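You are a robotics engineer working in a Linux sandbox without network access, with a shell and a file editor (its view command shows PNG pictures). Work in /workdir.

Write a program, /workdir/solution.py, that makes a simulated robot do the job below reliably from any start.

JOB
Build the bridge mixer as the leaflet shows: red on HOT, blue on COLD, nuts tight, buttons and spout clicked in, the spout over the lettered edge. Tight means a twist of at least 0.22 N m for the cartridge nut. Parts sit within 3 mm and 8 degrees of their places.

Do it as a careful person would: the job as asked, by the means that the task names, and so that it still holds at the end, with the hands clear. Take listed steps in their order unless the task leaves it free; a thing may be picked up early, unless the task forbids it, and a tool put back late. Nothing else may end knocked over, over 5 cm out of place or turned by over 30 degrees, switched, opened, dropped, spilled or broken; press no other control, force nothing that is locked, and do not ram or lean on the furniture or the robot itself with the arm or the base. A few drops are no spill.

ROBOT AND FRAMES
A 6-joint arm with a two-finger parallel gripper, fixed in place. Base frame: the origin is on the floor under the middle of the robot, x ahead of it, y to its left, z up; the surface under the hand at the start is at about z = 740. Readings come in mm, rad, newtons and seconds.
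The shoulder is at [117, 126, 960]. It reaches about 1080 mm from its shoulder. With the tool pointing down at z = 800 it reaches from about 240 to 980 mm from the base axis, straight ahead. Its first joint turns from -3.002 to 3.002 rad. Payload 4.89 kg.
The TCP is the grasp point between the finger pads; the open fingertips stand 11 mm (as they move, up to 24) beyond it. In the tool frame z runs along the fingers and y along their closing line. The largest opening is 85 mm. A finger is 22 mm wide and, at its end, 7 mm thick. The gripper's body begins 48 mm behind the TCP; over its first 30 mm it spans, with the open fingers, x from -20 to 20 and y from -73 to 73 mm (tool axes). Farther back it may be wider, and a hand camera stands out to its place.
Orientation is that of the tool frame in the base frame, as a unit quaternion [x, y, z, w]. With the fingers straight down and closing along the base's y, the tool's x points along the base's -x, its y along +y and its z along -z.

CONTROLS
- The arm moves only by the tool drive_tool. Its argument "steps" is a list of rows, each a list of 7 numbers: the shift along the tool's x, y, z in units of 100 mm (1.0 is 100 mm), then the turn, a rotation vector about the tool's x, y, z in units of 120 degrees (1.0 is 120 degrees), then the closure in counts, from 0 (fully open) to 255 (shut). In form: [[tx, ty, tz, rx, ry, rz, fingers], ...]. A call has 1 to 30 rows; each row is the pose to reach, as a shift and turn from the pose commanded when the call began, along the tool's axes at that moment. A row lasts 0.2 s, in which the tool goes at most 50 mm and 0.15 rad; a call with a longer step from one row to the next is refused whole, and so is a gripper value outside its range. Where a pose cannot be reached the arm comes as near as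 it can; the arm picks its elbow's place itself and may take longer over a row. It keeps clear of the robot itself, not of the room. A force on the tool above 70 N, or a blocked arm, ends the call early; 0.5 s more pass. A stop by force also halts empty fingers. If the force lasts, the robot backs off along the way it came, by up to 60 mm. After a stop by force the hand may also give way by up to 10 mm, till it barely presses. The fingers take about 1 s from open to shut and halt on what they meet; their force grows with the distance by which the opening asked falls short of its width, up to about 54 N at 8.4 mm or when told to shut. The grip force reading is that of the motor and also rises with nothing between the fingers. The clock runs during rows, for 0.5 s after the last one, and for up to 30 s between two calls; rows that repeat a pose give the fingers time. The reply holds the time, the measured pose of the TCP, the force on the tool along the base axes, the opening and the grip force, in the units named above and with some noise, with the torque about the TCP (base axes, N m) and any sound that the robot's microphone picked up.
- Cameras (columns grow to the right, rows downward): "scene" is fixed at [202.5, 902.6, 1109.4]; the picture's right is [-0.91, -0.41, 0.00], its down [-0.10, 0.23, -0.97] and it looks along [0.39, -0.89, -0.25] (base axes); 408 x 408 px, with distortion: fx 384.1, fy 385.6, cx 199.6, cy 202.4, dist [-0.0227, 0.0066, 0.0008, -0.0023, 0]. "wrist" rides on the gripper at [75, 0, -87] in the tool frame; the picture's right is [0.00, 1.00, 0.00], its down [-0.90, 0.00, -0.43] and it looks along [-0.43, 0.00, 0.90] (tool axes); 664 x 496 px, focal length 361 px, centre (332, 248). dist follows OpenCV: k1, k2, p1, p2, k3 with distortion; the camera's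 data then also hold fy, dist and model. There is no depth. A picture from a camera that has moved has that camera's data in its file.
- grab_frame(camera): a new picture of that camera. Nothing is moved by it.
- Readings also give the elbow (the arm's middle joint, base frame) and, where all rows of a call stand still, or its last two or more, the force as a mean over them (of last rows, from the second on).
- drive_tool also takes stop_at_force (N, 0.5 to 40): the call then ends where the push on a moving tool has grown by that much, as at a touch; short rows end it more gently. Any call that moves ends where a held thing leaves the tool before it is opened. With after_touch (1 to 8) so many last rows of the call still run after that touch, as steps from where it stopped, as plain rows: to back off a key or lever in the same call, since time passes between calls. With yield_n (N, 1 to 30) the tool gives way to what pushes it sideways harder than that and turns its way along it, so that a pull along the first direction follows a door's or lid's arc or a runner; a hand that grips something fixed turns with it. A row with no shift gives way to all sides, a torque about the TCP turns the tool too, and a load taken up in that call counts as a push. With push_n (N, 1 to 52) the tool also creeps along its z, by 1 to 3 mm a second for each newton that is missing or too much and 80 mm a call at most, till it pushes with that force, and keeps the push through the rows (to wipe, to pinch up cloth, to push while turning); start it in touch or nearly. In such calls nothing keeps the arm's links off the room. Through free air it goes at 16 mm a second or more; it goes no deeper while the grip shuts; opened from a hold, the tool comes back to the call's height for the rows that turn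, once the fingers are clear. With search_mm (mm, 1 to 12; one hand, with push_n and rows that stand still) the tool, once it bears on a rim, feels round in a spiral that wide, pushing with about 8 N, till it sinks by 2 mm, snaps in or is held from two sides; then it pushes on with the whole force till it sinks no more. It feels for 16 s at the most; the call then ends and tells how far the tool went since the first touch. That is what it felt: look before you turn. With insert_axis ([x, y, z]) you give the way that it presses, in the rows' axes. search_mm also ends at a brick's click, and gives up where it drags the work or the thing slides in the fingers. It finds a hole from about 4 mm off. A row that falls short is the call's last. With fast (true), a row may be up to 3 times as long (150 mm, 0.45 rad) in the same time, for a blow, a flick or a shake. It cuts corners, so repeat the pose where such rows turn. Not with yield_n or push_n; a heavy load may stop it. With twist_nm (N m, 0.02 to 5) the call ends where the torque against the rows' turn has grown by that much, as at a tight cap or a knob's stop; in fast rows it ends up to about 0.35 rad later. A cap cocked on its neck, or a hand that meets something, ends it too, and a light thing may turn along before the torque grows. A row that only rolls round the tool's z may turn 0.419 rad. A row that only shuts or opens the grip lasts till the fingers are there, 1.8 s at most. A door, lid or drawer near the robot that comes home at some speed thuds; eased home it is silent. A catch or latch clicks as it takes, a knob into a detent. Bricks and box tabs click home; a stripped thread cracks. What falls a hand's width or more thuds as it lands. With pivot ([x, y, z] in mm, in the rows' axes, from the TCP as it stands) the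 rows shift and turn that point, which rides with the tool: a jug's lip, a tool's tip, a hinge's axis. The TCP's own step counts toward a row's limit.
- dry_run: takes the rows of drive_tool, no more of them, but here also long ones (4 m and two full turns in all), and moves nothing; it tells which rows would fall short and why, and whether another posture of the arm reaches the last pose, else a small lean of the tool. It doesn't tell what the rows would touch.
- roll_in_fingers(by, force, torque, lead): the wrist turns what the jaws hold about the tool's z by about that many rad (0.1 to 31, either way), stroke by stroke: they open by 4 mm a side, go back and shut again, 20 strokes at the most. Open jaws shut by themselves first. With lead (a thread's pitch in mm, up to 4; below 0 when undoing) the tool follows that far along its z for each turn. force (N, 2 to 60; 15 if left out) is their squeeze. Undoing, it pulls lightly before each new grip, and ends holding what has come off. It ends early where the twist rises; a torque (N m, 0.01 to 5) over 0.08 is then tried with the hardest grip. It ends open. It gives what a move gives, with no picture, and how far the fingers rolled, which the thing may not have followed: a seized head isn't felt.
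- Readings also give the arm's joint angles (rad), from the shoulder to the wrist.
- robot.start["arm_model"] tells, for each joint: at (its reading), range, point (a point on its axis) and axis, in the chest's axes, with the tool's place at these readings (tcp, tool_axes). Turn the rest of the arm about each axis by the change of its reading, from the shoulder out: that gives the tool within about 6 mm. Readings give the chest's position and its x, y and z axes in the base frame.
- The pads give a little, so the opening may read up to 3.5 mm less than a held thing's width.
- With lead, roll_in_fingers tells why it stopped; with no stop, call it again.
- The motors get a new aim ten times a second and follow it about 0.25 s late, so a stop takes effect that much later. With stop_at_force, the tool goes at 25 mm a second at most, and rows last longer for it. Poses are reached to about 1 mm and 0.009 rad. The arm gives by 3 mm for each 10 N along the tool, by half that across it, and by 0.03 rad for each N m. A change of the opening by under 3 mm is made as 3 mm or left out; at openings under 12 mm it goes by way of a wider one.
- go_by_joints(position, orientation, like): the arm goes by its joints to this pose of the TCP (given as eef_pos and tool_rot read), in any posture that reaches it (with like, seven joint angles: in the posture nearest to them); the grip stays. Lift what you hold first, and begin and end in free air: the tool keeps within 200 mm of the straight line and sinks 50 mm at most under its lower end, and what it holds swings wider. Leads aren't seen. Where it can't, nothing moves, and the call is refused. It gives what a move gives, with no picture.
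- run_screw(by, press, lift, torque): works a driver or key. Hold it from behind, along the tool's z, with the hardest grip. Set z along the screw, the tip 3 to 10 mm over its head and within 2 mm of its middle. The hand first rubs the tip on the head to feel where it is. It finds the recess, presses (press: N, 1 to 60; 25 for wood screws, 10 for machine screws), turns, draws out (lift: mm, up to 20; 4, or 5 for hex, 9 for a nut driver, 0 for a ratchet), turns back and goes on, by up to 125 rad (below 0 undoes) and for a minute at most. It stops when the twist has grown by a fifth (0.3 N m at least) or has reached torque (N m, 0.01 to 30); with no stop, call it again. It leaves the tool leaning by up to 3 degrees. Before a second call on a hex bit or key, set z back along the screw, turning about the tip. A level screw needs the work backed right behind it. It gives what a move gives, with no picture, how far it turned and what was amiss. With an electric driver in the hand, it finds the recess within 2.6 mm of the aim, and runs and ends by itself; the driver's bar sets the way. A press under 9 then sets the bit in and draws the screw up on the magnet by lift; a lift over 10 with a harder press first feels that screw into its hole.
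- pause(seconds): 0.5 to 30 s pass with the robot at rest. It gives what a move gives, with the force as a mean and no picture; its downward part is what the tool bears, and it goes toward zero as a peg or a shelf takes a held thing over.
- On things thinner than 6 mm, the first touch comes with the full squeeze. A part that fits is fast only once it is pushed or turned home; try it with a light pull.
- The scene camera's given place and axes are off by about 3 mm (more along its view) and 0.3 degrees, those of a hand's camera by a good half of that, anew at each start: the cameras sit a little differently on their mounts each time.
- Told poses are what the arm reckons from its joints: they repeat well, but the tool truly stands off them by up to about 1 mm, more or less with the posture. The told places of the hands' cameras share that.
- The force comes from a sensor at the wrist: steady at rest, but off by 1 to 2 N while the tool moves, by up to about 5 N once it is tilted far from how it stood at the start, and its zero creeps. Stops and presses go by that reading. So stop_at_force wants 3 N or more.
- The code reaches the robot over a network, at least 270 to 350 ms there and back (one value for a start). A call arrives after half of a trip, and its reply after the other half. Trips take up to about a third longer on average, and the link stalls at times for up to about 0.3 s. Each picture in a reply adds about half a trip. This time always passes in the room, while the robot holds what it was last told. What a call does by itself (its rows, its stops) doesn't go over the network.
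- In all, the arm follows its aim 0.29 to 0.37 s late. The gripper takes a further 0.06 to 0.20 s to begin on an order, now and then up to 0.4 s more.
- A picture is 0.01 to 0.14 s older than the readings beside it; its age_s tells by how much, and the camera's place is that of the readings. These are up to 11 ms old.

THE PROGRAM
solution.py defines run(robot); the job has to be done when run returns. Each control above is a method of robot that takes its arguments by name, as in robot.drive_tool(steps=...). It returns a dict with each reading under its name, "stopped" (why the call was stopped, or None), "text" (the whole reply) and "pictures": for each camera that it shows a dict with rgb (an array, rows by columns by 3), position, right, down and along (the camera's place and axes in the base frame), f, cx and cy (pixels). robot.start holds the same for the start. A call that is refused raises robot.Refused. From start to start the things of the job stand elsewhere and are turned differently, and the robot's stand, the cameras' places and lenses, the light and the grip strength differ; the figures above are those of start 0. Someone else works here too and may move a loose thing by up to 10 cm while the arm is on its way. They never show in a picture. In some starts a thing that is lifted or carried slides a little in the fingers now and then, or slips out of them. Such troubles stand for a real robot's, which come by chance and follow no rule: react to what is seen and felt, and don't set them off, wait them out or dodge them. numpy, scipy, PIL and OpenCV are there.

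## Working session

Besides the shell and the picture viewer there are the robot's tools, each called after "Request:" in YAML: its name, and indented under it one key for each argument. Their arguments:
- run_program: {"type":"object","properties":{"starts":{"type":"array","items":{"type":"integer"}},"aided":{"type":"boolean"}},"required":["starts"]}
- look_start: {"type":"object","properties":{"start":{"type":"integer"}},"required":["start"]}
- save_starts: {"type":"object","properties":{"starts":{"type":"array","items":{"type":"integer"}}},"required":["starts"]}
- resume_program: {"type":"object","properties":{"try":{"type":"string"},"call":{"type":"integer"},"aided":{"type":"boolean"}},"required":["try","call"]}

Start 0 reads:
clock: 0.0
eef_pos: [555.2, -75.9, 1107.6]
tool_rot: [0.0, 1.0, 0.0, 0.0]
contact_force: [0.0, 0.0, 0.0]
torque: [0.0, 0.0, 0.0]
grip_width: 85.3
finger_force: 0.1
joint angles: [-0.422, -0.017, 0.0, 1.679, 1.662, 1.571, -0.422]
elbow: [56.0, 8.9, 1384.9]
chest position: [-0.1, -0.0, 960.1]
chest axes: [[1.0, 0.0004, 0.0], [-0.0004, 1.0, 0.0], [0.0, 0.0, 1.0]]
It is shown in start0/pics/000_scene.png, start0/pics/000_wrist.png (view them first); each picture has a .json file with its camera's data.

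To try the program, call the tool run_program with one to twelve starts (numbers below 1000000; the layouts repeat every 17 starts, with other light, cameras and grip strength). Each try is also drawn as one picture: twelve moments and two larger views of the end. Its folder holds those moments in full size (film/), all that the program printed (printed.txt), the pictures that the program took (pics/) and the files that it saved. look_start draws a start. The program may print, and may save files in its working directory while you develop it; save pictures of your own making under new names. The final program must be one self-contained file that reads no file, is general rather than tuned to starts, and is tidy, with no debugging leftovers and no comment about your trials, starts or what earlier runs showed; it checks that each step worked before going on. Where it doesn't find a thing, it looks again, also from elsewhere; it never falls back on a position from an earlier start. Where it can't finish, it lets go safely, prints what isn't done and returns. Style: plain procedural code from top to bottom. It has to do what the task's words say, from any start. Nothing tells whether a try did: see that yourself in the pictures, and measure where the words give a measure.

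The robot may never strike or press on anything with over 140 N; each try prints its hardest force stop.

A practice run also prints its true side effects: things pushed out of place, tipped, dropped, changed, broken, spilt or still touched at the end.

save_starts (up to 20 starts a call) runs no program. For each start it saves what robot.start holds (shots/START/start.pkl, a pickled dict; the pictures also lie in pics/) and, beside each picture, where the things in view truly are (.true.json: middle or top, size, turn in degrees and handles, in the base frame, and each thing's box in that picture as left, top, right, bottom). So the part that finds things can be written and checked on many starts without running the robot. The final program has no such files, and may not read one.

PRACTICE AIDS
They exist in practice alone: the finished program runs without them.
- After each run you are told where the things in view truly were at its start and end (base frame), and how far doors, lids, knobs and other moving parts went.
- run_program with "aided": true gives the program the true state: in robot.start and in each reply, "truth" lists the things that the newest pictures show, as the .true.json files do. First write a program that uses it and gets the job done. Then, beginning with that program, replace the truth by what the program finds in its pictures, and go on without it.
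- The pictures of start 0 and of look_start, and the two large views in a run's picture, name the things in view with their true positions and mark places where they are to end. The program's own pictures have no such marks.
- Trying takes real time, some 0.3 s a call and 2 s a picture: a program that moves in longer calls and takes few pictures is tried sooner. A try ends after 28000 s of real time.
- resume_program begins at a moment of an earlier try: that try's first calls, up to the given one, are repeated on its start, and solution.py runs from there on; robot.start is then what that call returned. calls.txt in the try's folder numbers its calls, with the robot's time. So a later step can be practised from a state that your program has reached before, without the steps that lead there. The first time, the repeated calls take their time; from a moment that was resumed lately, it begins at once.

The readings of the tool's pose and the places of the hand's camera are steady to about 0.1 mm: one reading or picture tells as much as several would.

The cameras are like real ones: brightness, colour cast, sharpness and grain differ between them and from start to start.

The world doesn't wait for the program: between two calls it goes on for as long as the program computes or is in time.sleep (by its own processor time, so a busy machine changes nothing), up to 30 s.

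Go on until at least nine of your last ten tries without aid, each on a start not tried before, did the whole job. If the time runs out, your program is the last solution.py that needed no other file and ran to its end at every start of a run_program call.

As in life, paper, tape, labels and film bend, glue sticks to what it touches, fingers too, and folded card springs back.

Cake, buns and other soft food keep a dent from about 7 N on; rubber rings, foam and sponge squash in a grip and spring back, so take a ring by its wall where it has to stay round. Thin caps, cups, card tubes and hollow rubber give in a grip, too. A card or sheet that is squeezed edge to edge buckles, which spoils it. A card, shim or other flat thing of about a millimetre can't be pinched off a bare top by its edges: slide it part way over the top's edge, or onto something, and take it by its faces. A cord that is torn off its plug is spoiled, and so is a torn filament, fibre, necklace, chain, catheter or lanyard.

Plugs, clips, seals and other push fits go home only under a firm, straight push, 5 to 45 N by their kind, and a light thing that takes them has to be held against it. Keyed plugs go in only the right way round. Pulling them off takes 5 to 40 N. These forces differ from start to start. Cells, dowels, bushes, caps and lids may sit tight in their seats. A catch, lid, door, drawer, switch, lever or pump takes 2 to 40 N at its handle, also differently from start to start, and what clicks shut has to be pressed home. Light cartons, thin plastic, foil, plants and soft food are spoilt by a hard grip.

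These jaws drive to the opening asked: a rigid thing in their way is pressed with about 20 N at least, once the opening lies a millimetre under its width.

```bash
cd /workdir; ls -laR . | head -50; cat start0/pics/*.json; nproc; free -g; python3 -V
```

```text
.:
total 16
drwxr-xr-x  4 agent agent 4096 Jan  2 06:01 .
drwxr-xr-x 22 root  root  4096 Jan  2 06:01 ..
drwxr-xr-x  2 agent agent 4096 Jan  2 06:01 pics
drwxr-xr-x  3 agent agent 4096 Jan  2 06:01 start0

./pics:
total 8
drwxr-xr-x 2 agent agent 4096 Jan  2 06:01 .
drwxr-xr-x 4 agent agent 4096 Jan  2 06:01 ..

./start0:
total 12
drwxr-xr-x 3 agent agent 4096 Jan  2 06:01 .
drwxr-xr-x 4 agent agent 4096 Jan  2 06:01 ..
drwxr-xr-x 2 agent agent 4096 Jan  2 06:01 pics

./start0/pics:
total 680
drwxr-xr-x 2 agent agent   4096 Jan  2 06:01 .
drwxr-xr-x 3 agent agent   4096 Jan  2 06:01 ..
-rw-r--r-- 1 agent agent    273 Jan  1  1970 000_scene.json
-rw-r--r-- 1 agent agent 239452 Jan  1  1970 000_scene.png
-rw-r--r-- 1 agent agent    194 Jan  1  1970 000_wrist.json
-rw-r--r-- 1 agent agent 437879 Jan  1  1970 000_wrist.png
{"position": [202.5, 902.6, 1109.4], "right": [-0.9137, -0.4065, 0.0], "down": [-0.101, 0.227, -0.9686], "along": [0.3937, -0.885, -0.2484], "f": 384.1, "cx": 199.6, "cy": 202.4, "fy": 385.6, "dist": [-0.0227, 0.0066, 0.0008, -0.0023, 0], "model": "radial", "age_s": 0.081}{"position": [480.2, -75.9, 1194.6], "right": [-0.0009, 1.0, -0.0005], "down": [0.9031, 0.001, 0.4295], "along": [0.4295, -0.0001, -0.9031], "f": 361.1, "cx": 332.0, "cy": 248.0, "age_s": 0.051}2
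               total        used        free      shared  buff/cache   available
Mem:               3           0           3           0           0           3
Swap:              0           0           0
Python 3.13.15
```

View /workdir/start0/pics/000_scene.png

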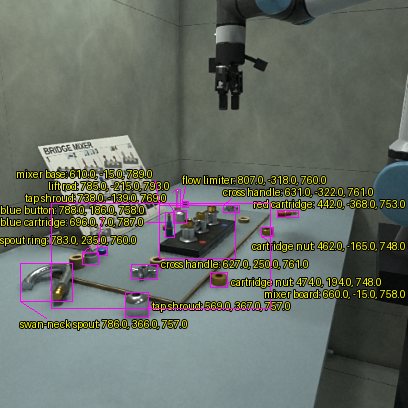

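View /workdir/start0/pics/000_wrist.png

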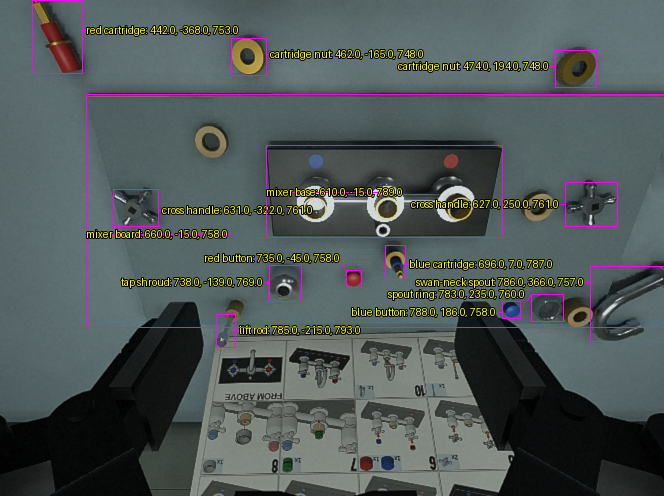

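Request:
save_starts:
  starts: [0,1,2,3,4,5,6,7,8,9,10,11,12,13,14,15,16]

```text
shots/0: start.pkl, pics/000_scene.true.json, pics/000_wrist.true.json
shots/1: start.pkl, pics/000_scene.true.json, pics/000_wrist.true.json
shots/2: start.pkl, pics/000_scene.true.json, pics/000_wrist.true.json
shots/3: start.pkl, pics/000_scene.true.json, pics/000_wrist.true.json
shots/4: start.pkl, pics/000_scene.true.json, pics/000_wrist.true.json
shots/5: start.pkl, pics/000_scene.true.json, pics/000_wrist.true.json
shots/6: start.pkl, pics/000_scene.true.json, pics/000_wrist.true.json
shots/7: start.pkl, pics/000_scene.true.json, pics/000_wrist.true.json
shots/8: start.pkl, pics/000_scene.true.json, pics/000_wrist.true.json
shots/9: start.pkl, pics/000_scene.true.json, pics/000_wrist.true.json
shots/10: start.pkl, pics/000_scene.true.json, pics/000_wrist.true.json
shots/11: start.pkl, pics/000_scene.true.json, pics/000_wrist.true.json
shots/12: start.pkl, pics/000_scene.true.json, pics/000_wrist.true.json
shots/13: start.pkl, pics/000_scene.true.json, pics/000_wrist.true.json
shots/14: start.pkl, pics/000_scene.true.json, pics/000_wrist.true.json
shots/15: start.pkl, pics/000_scene.true.json, pics/000_wrist.true.json
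shots/16: start.pkl, pics/000_scene.true.json, pics/000_wrist.true.json
```

```bash
cd /workdir; ls -la shots/0 shots/0/pics; cat shots/0/pics/000_wrist.true.json; echo; cat shots/0/pics/000_scene.true.json; python3 -c "
import pickle
d=pickle.load(open('shots/0/start.pkl','rb'))
for k,v in d.items():
    if k=='pictures':
        for c,p in v.items(): print(c,{a:(b if a!='rgb' else b.shape) for a,b in p.items()})
    else: print(k,v)
"; pip list 2>/dev/null
```

```text
shots/0:
total 1468
drwxr-xr-x  3 agent agent    4096 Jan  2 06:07 .
drwxr-xr-x 19 agent agent    4096 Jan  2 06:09 ..
drwxr-xr-x  2 agent agent    4096 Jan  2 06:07 pics
-rw-r--r--  1 agent agent 1490231 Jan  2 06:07 start.pkl

shots/0/pics:
total 676
drwxr-xr-x 2 agent agent   4096 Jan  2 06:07 .
drwxr-xr-x 3 agent agent   4096 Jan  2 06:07 ..
-rw-r--r-- 1 agent agent    273 Jan  1  1970 000_scene.json
-rw-r--r-- 1 agent agent 228781 Jan  1  1970 000_scene.png
-rw-r--r-- 1 agent agent   2727 Jan  1  1970 000_scene.true.json
-rw-r--r-- 1 agent agent    194 Jan  1  1970 000_wrist.json
-rw-r--r-- 1 agent agent 436389 Jan  1  1970 000_wrist.png
-rw-r--r-- 1 agent agent   2693 Jan  1  1970 000_wrist.true.json
{"time_s": 0.0, "things": [{"name": "red cartridge", "centre": [442.0, -368.0, 753.0], "size": [25.0, 25.0, 70.0], "yaw": -77.0, "tilt": 84, "foot_top_z": [735.0, 771.0], "box": [32, 0, 82, 73]}, {"name": "tap shroud", "centre": [569.0, 367.0, 757.0], "size": [42.0, 42.0, 34.0], "yaw": 4.0, "tilt": 0, "foot_top_z": [740.0, 774.0]}, {"name": "cross handle", "centre": [627.0, 250.0, 761.0], "size": [58.0, 58.0, 18.0], "yaw": 105.0, "tilt": 0, "foot_top_z": [752.0, 770.0], "box": [565, 182, 617, 226]}, {"name": "blue cartridge", "centre": [696.0, 7.0, 787.0], "size": [25.0, 25.0, 70.0], "yaw": -145.0, "tilt":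 0, "foot_top_z": [752.0, 822.0], "box": [385, 245, 405, 279]}, {"name": "tap shroud", "centre": [738.0, -139.0, 769.0], "size": [42.0, 42.0, 34.0], "yaw": 14.0, "tilt": 0, "foot_top_z": [752.0, 786.0], "box": [269, 265, 301, 301]}, {"name": "cross handle", "centre": [631.0, -322.0, 761.0], "size": [58.0, 58.0, 18.0], "yaw": 50.0, "tilt": 0, "foot_top_z": [752.0, 770.0], "box": [113, 189, 158, 226]}, {"name": "flow limiter", "centre": [807.0, -318.0, 760.0], "size": [18.0, 18.0, 17.0], "yaw": 23.0, "tilt": 0, "foot_top_z": [752.0, 769.0]}, {"name": "spout ring", "centre": [783.0, 235.0, 760.0], "size": [36.0, 36.0, 16.0], "yaw": -14.0, "tilt": 0, "foot_top_z": [752.0, 768.0], "box": [531, 294, 563, 321]}, {"name": "lift rod", "centre": [785.0, -215.0, 793.0], "size": [14.0, 14.0, 83.0], "yaw": -90.0, "tilt": 0, "foot_top_z": [752.0, 835.0], "box": [216, 314, 235, 347]}, {"name": "cartridge nut", "centre": [474.0, 194.0, 748.0], "size": [34.0, 34.0, 16.0], "yaw": 165.0, "tilt": 0, "foot_top_z": [740.0, 756.0], "box": [555, 50, 596, 87]}, {"name": "red button", "centre": [735.0, -45.0, 758.0], "size": [21.0, 21.0, 13.0], "yaw": 96.0, "tilt": 0, "foot_top_z": [752.0, 765.0], "box": [346, 270, 361, 287]}, {"name": "cartridge nut", "centre": [462.0, -165.0, 748.0], "size": [34.0, 34.0, 16.0], "yaw": -135.0, "tilt": 0, "foot_top_z": [740.0, 756.0], "box": [231, 38, 266, 75]}, {"name": "blue button", "centre": [788.0, 186.0, 758.0], "size": [21.0, 21.0, 13.0], "yaw": 124.0, "tilt": 0, "foot_top_z": [752.0, 765.0], "box": [502, 301, 520, 318]}, {"name": "swan-neck spout", "centre": [786.0, 366.0, 757.0], "size": [36.0, 109.0, 135.0], "yaw": 63.0, "tilt": 84, "foot_top_z": [725.0, 789.0], "box": [590, 266, 664, 341]}, {"name": "mixer base", "centre": [610.0, -15.0, 789.0], "size":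 [270.0, 110.0, 74.0], "yaw": -90.0, "tilt": 0, "foot_top_z": [752.0, 826.0], "box": [266, 145, 502, 237]}, {"name": "mixer board", "centre": [660.0, -15.0, 758.0], "size": [680.0, 320.0, 37.0], "yaw": -90.0, "tilt": 0, "foot_top_z": [740.0, 777.0], "box": [86, 94, 664, 327]}]}
{"time_s": 0.0, "things": [{"name": "red cartridge", "centre": [442.0, -368.0, 753.0], "size": [25.0, 25.0, 70.0], "yaw": -77.0, "tilt": 84, "foot_top_z": [735.0, 771.0], "box": [277, 210, 298, 217]}, {"name": "tap shroud", "centre": [569.0, 367.0, 757.0], "size": [42.0, 42.0, 34.0], "yaw": 4.0, "tilt": 0, "foot_top_z": [740.0, 774.0], "box": [125, 292, 148, 317]}, {"name": "cross handle", "centre": [627.0, 250.0, 761.0], "size": [58.0, 58.0, 18.0], "yaw": 105.0, "tilt": 0, "foot_top_z": [752.0, 770.0], "box": [131, 264, 157, 279]}, {"name": "blue cartridge", "centre": [696.0, 7.0, 787.0], "size": [25.0, 25.0, 70.0], "yaw": -145.0, "tilt": 0, "foot_top_z": [752.0, 822.0], "box": [165, 212, 174, 237]}, {"name": "tap shroud", "centre": [738.0, -139.0, 769.0], "size": [42.0, 42.0, 34.0], "yaw": 14.0, "tilt": 0, "foot_top_z": [752.0, 786.0], "box": [173, 210, 186, 223]}, {"name": "cross handle", "centre": [631.0, -322.0, 761.0], "size": [58.0, 58.0, 18.0], "yaw": 50.0, "tilt": 0, "foot_top_z": [752.0, 770.0], "box": [223, 205, 239, 212]}, {"name": "flow limiter", "centre": [807.0, -318.0, 760.0], "size": [18.0, 18.0, 17.0], "yaw": 23.0, "tilt": 0, "foot_top_z": [752.0, 769.0], "box": [182, 201, 188, 207]}, {"name": "spout ring", "centre": [783.0, 235.0, 760.0], "size": [36.0, 36.0, 16.0], "yaw": -14.0, "tilt": 0, "foot_top_z": [752.0, 768.0], "box": [82, 252, 98, 264]}, {"name": "lift rod", "centre": [785.0, -215.0, 793.0], "size": [14.0, 14.0, 83.0], "yaw": -90.0, "tilt": 0, "foot_top_z": [752.0, 835.0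], "box": [176, 189, 180, 207]}, {"name": "cartridge nut", "centre": [474.0, 194.0, 748.0], "size": [34.0, 34.0, 16.0], "yaw": 165.0, "tilt": 0, "foot_top_z": [740.0, 756.0], "box": [210, 272, 227, 287]}, {"name": "red button", "centre": [735.0, -45.0, 758.0], "size": [21.0, 21.0, 13.0], "yaw": 96.0, "tilt": 0, "foot_top_z": [752.0, 765.0]}, {"name": "cartridge nut", "centre": [462.0, -165.0, 748.0], "size": [34.0, 34.0, 16.0], "yaw": -135.0, "tilt": 0, "foot_top_z": [740.0, 756.0], "box": [261, 227, 273, 236]}, {"name": "blue button", "centre": [788.0, 186.0, 758.0], "size": [21.0, 21.0, 13.0], "yaw": 124.0, "tilt": 0, "foot_top_z": [752.0, 765.0], "box": [97, 247, 107, 255]}, {"name": "swan-neck spout", "centre": [786.0, 366.0, 757.0], "size": [36.0, 109.0, 135.0], "yaw": 63.0, "tilt": 84, "foot_top_z": [725.0, 789.0], "box": [20, 263, 72, 301]}, {"name": "mixer base", "centre": [610.0, -15.0, 789.0], "size": [270.0, 110.0, 74.0], "yaw": -90.0, "tilt": 0, "foot_top_z": [752.0, 826.0], "box": [159, 205, 235, 258]}, {"name": "mixer board", "centre": [660.0, -15.0, 758.0], "size": [680.0, 320.0, 37.0], "yaw": -90.0, "tilt": 0, "foot_top_z": [740.0, 777.0], "box": [51, 203, 270, 308]}]}stopped None
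text clock: 0.0
eef_pos: [555.2, -75.9, 1107.6]
tool_rot: [0.0, 1.0, 0.0, 0.0]
contact_force: [0.0, 0.0, 0.0]
torque: [0.0, 0.0, 0.0]
grip_width: 85.3
finger_force: 0.1
joint angles: [-0.422, -0.017, 0.0, 1.679, 1.662, 1.571, -0.422]
elbow: [56.0, 8.9, 1384.9]
chest position: [-0.1, -0.0, 960.1]
chest axes: [[1.0, 0.0004, 0.0], [-0.0004, 1.0, 0.0], [0.0, 0.0, 1.0]]
clock 0.0
eef_pos [555.2, -75.9, 1107.6]
tool_rot [0.0, 1.0, 0.0, 0.0]
contact_force [0.0, 0.0, 0.0]
torque [0.0, 0.0, 0.0]
grip_width 85.3
finger_force 0.1
joint angles [-0.422, -0.017, 0.0, 1.679, 1.662, 1.571, -0.422]
elbow [56.0, 8.9, 1384.9]
chest position [-0.1, -0.0, 960.1]
chest axes [[1.0, 0.0004, 0.0], [-0.0004, 1.0, 0.0], [0.0, 0.0, 1.0]]
scene {'position': array([ 202.5,  902.6, 1109.4]), 'right': array([-0.9137, -0.4065,  0.    ]), 'down': array([-0.101 ,  0.227 , -0.9686]), 'along': array([ 0.3937, -0.885 , -0.2484]), 'f': 384.1, 'cx': 199.6, 'cy': 202.4, 'fy': 385.6, 'dist': array([-0.0227,  0.0066,  0.0008, -0.0023,  0.    ]), 'model': 'radial', 'age_s': 0.081, 'rgb': (408, 408, 3)}
wrist {'position': array([ 480.2,  -75.9, 1194.6]), 'right': array([-9.e-04,  1.e+00, -5.e-04]), 'down': array([0.9031, 0.001 , 0.4295]), 'along': array([ 4.295e-01, -1.000e-04, -9.031e-01]), 'f': 361.1, 'cx': 332.0, 'cy': 248.0, 'age_s': 0.051, 'rgb': (496, 664, 3)}
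arm_model {'at': [-0.42289, -0.01728, 0.0, 1.67813, 1.66068, 1.57167, -0.42307], 'range': [[-2.96706, 2.96706], [-1.65806, 1.95477], [0.0, 0.0], [0.03491, 2.86234], [-1.15192, 4.76475], [-2.96706, 2.96706], [-3.05433, 3.05433]], 'point': [[60.0, 0.0, 0.0], [116.6, 125.8, 0.0], [116.6, 125.8, 0.0], [56.2, 9.4, 424.9], [412.2, -150.8, 389.7], [464.3, -35.0, 389.7], [555.4, -76.1, 289.7]], 'axis': [[0.0, 0.0, 1.0], [0.4104, 0.9119, 0.0], [0.0, 0.0, 0.0], [0.4104, 0.9119, 0.0], [-0.4104, -0.9119, 0.0], [-0.9119, 0.4104, 0.0001], [-0.0004, -0.0007, -1.0]], 'slides': [False, False, False, False, False, False, False], 'tcp': [555.4, -76.2, 147.6], 'tool_axes': [[-1.0, -0.0002, 0.0004], [-0.0002, 1.0, -0.0007], [-0.0004, -0.0007, -1.0]]}
```

```bash
cd /workdir; python3 -c "
import cv2,numpy as np
for k in range(0,17,6):
    ims=[cv2.imread(f'shots/{i}/pics/000_wrist.png') for i in range(k,min(k+6,17))]
    while len(ims)<6: ims.append(np.zeros_like(ims[0]))
    for i,im in enumerate(ims): cv2.putText(im,str(k+i),(10,30),0,1,(0,255,255),2)
    cv2.imwrite(f'/tmp/m{k}.png',np.vstack([np.hstack(ims[:3]),np.hstack(ims[3:])]))
"; python3 -c "import numpy,scipy,cv2,PIL;print(numpy.__version__,scipy.__version__,cv2.__version__,PIL.__version__)"; python3 -c "import torch" ; python3 -c "import sklearn"; python3 -c "import matplotlib"; which gcc g++ cc
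```

```text
2.3.5 1.16.1 4.12.0 12.3.0Traceback (most recent call last):
  File "<string>", line 1, in <module>
    import torch
ModuleNotFoundError: No module named 'torch'
Traceback (most recent call last):
  File "<string>", line 1, in <module>
    import sklearn
ModuleNotFoundError: No module named 'sklearn'
Traceback (most recent call last):
  File "<string>", line 1, in <module>
    import matplotlib
ModuleNotFoundError: No module named 'matplotlib'
which: no gcc in (/usr/local/sbin:/usr/local/bin:/usr/sbin:/usr/bin:/sbin:/bin)
which: no g++ in (/usr/local/sbin:/usr/local/bin:/usr/sbin:/usr/bin:/sbin:/bin)
which: no cc in (/usr/local/sbin:/usr/local/bin:/usr/sbin:/usr/bin:/sbin:/bin)
```

View /tmp/m0.png

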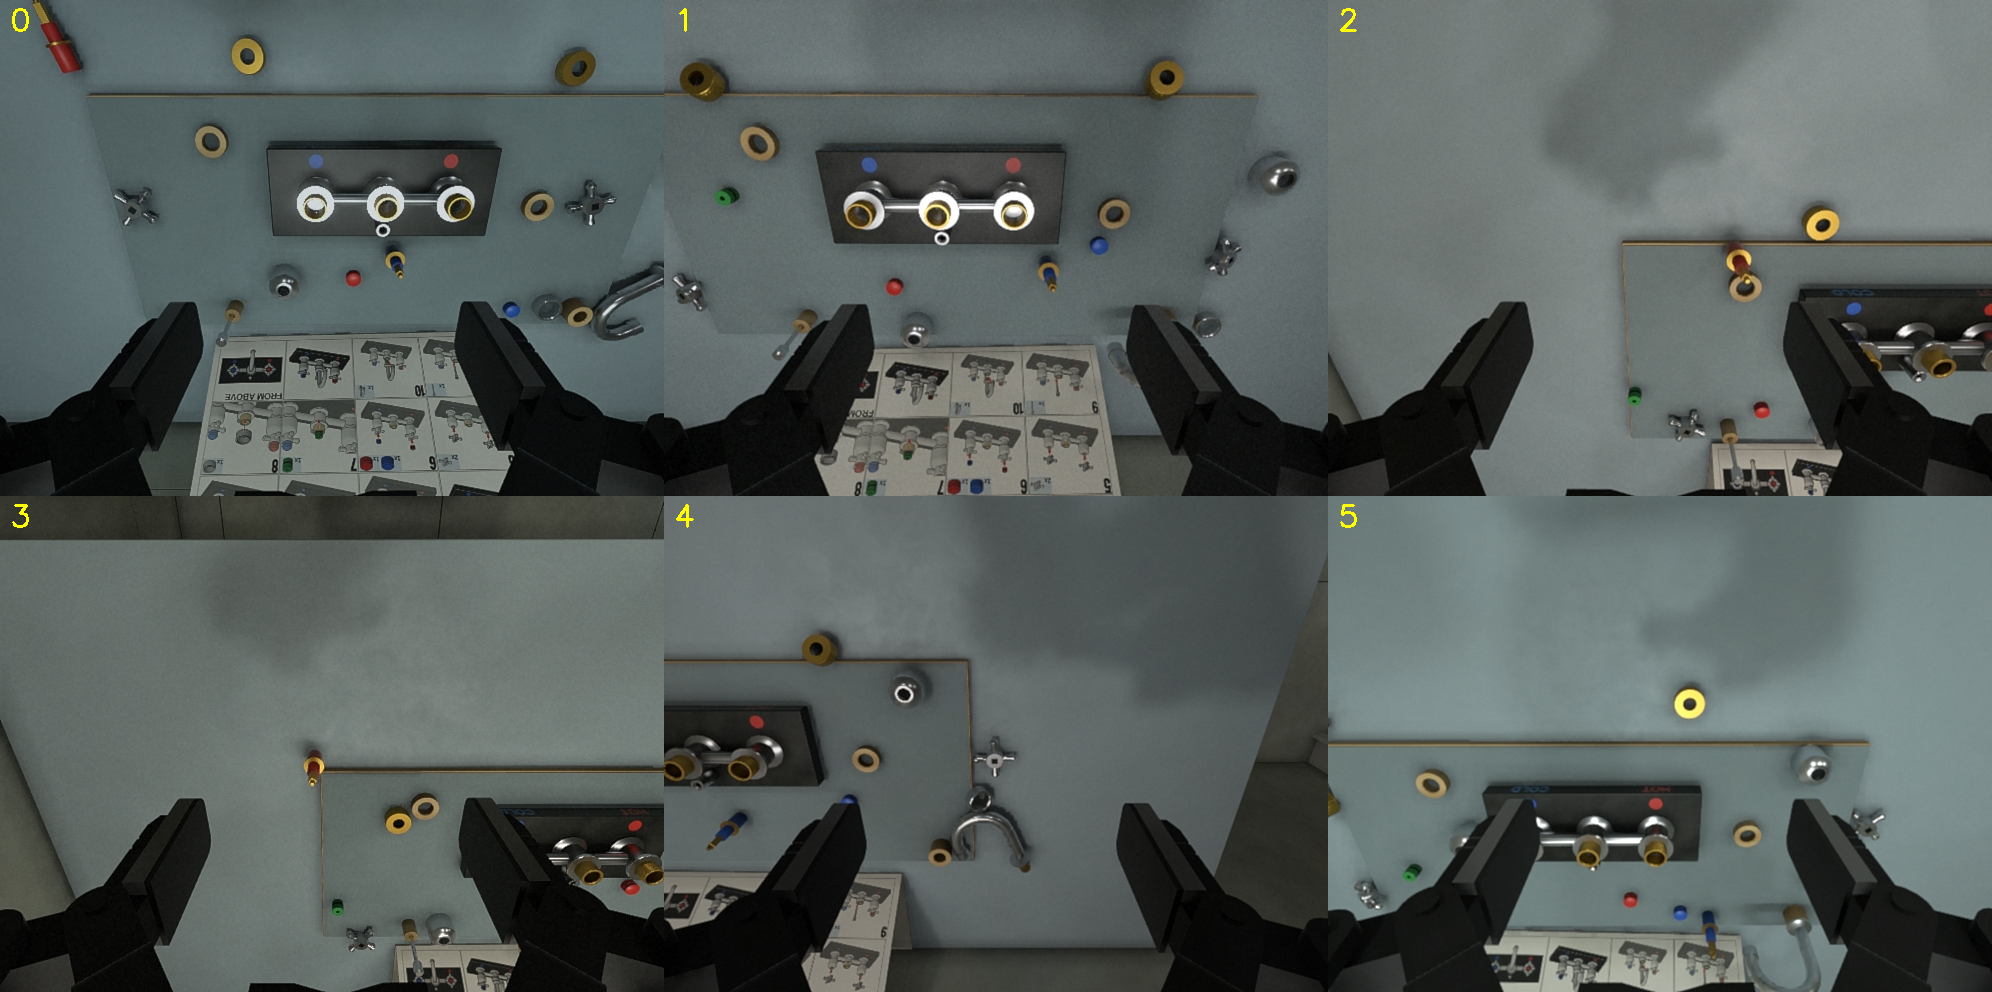

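View /tmp/m6.png

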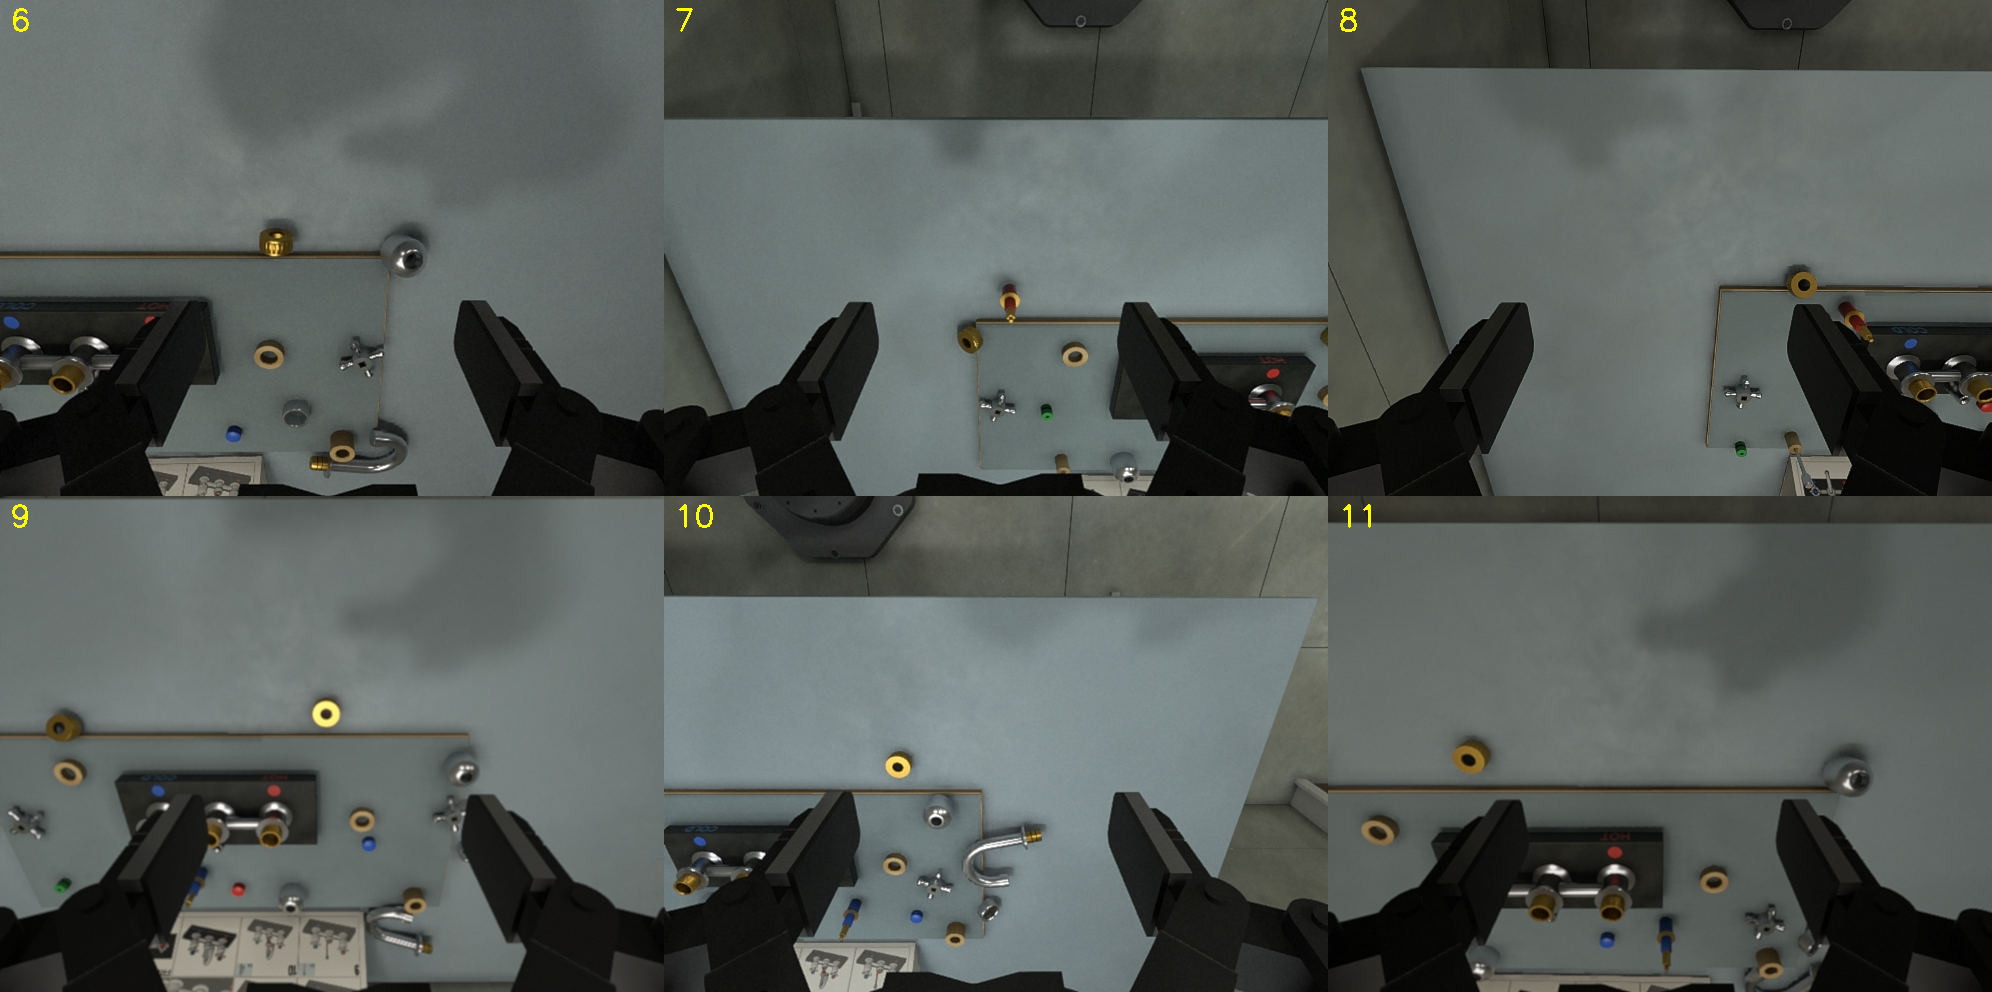

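View /tmp/m12.png

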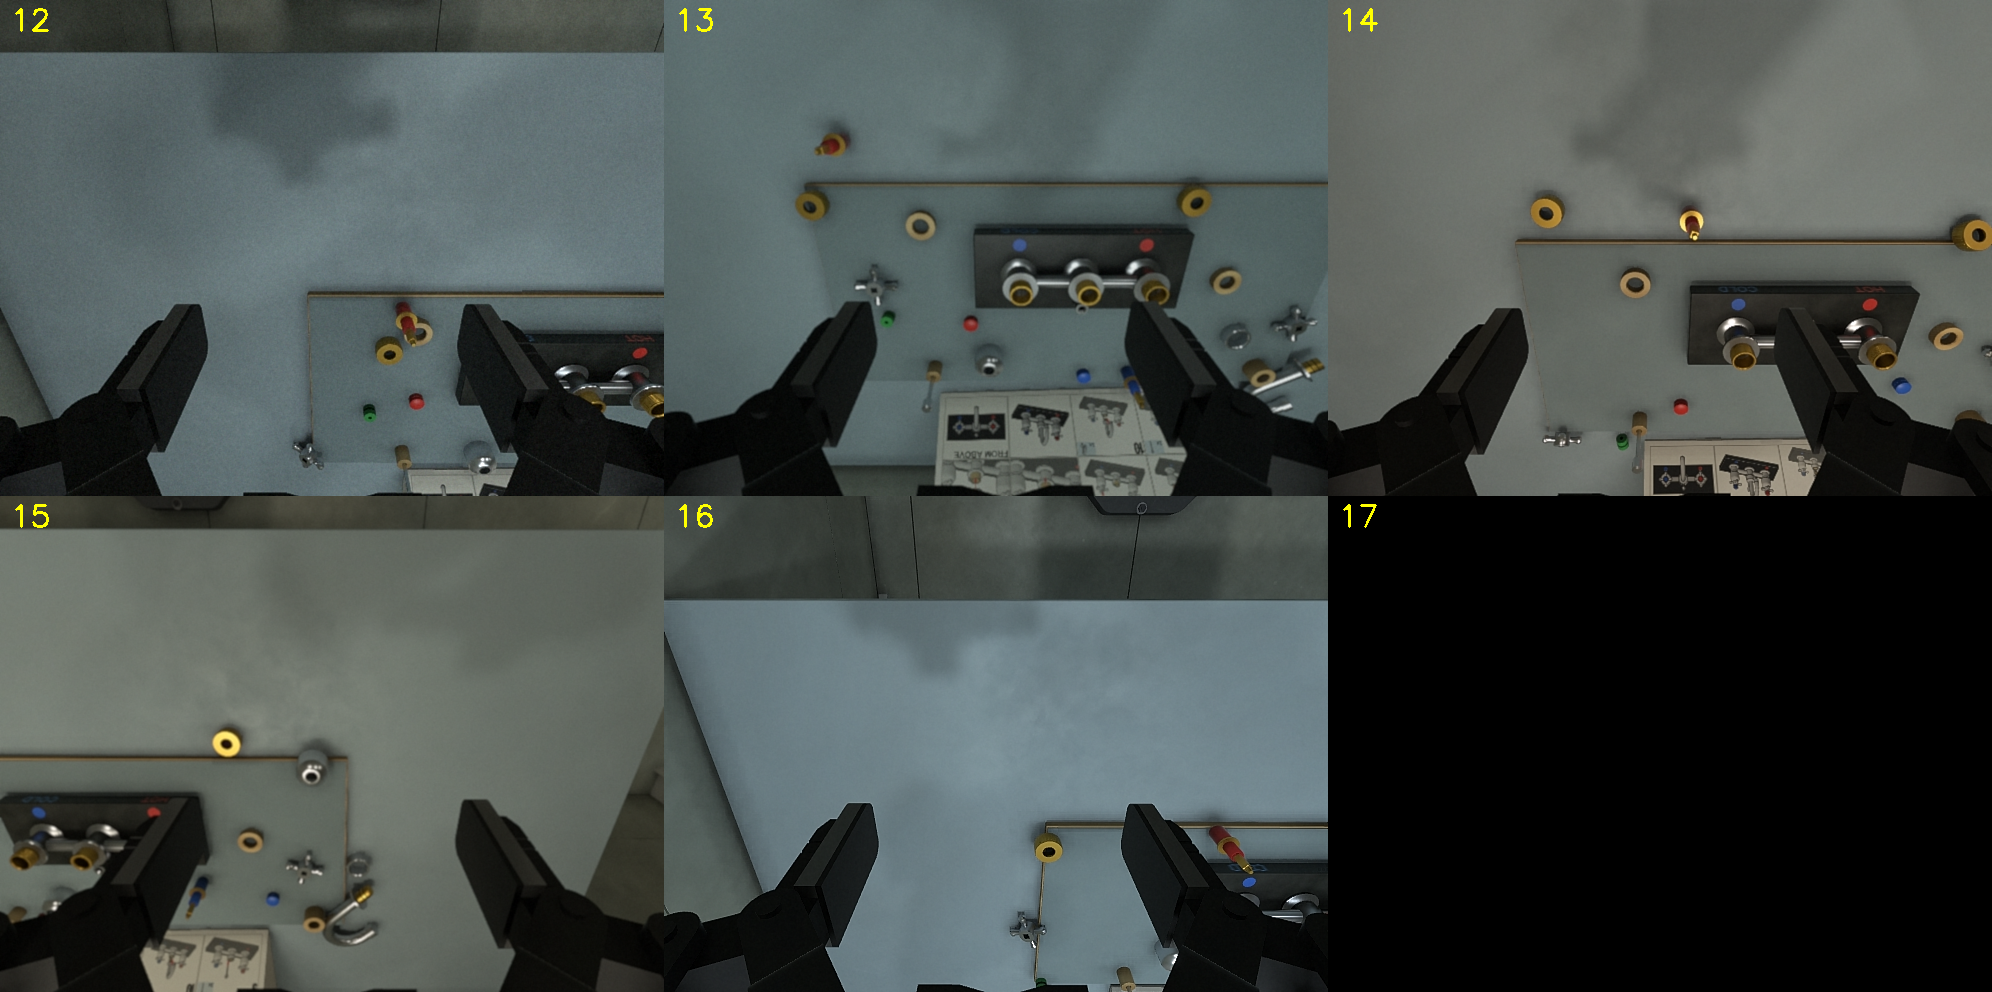

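```bash
cd /workdir; cat > /tmp/tab.py <<'E'
import json,pickle,sys
from collections import defaultdict
T=defaultdict(list)
for i in range(17):
    d=pickle.load(open(f'shots/{i}/start.pkl','rb'))
    th={}
    for c in ['wrist','scene']:
        for t in json.load(open(f'shots/{i}/pics/000_{c}.true.json'))['things']:
            th[(t['name'],tuple(t['centre']))]=t
    b=[t for t in th.values() if t['name']=='mixer base'][0]
    w=d['pictures']['wrist']
    print(i,d['eef_pos'],d['tool_rot'],d['joint angles'],d['chest position'],'base',b['centre'],b['yaw'],len(th),w['f'],w['rgb'].shape, d['pictures']['scene']['position'])
    for t in th.values():
        T[t['name']].append((i,[round(t['centre'][k]-b['centre'][k]) for k in range(2)],t['centre'],t['yaw'],t['tilt'],t['foot_top_z'],t['size']))
for n,v in T.items():
    print(n,v[0][-1])
    for x in v: print('   ',*x[:-1])
E
python3 /tmp/tab.py
```

```text
0 [555.2, -75.9, 1107.6] [0.0, 1.0, 0.0, 0.0] [-0.422, -0.017, 0.0, 1.679, 1.662, 1.571, -0.422] [-0.1, -0.0, 960.1] base [610.0, -15.0, 789.0] -90.0 16 361.1 (496, 664, 3) [ 202.5  902.6 1109.4]
1 [607.1, 96.2, 1080.8] [-0.001, 1.0, 0.0, 0.0] [-0.07, 0.122, 0.0, 1.6, 1.723, 1.571, -0.072] [0.1, -0.1, 960.0] base [660.0, 35.0, 789.0] -90.0 16 361.1 (496, 664, 3) [ 104.7  832.9 1126.6]
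2 [457.5, -161.7, 1026.9] [-0.001, 1.0, -0.001, 0.001] [-0.705, -0.164, 0.0, 2.019, 1.859, 1.571, -0.707] [-0.0, -0.1, 960.1] base [660.0, 135.0, 789.0] -90.0 15 361.1 (496, 664, 3) [-123.5 1177.9 1301. ]Traceback (most recent call last):
  File "/tmp/tab.py", line 10, in <module>
    b=[t for t in th.values() if t['name']=='mixer base'][0]
      ~~~~~~~~~~~~~~~~~~~~~~~~~~~~~~~~~~~~~~~~~~~~~~~~~~~^^^
IndexError: list index out of range
```

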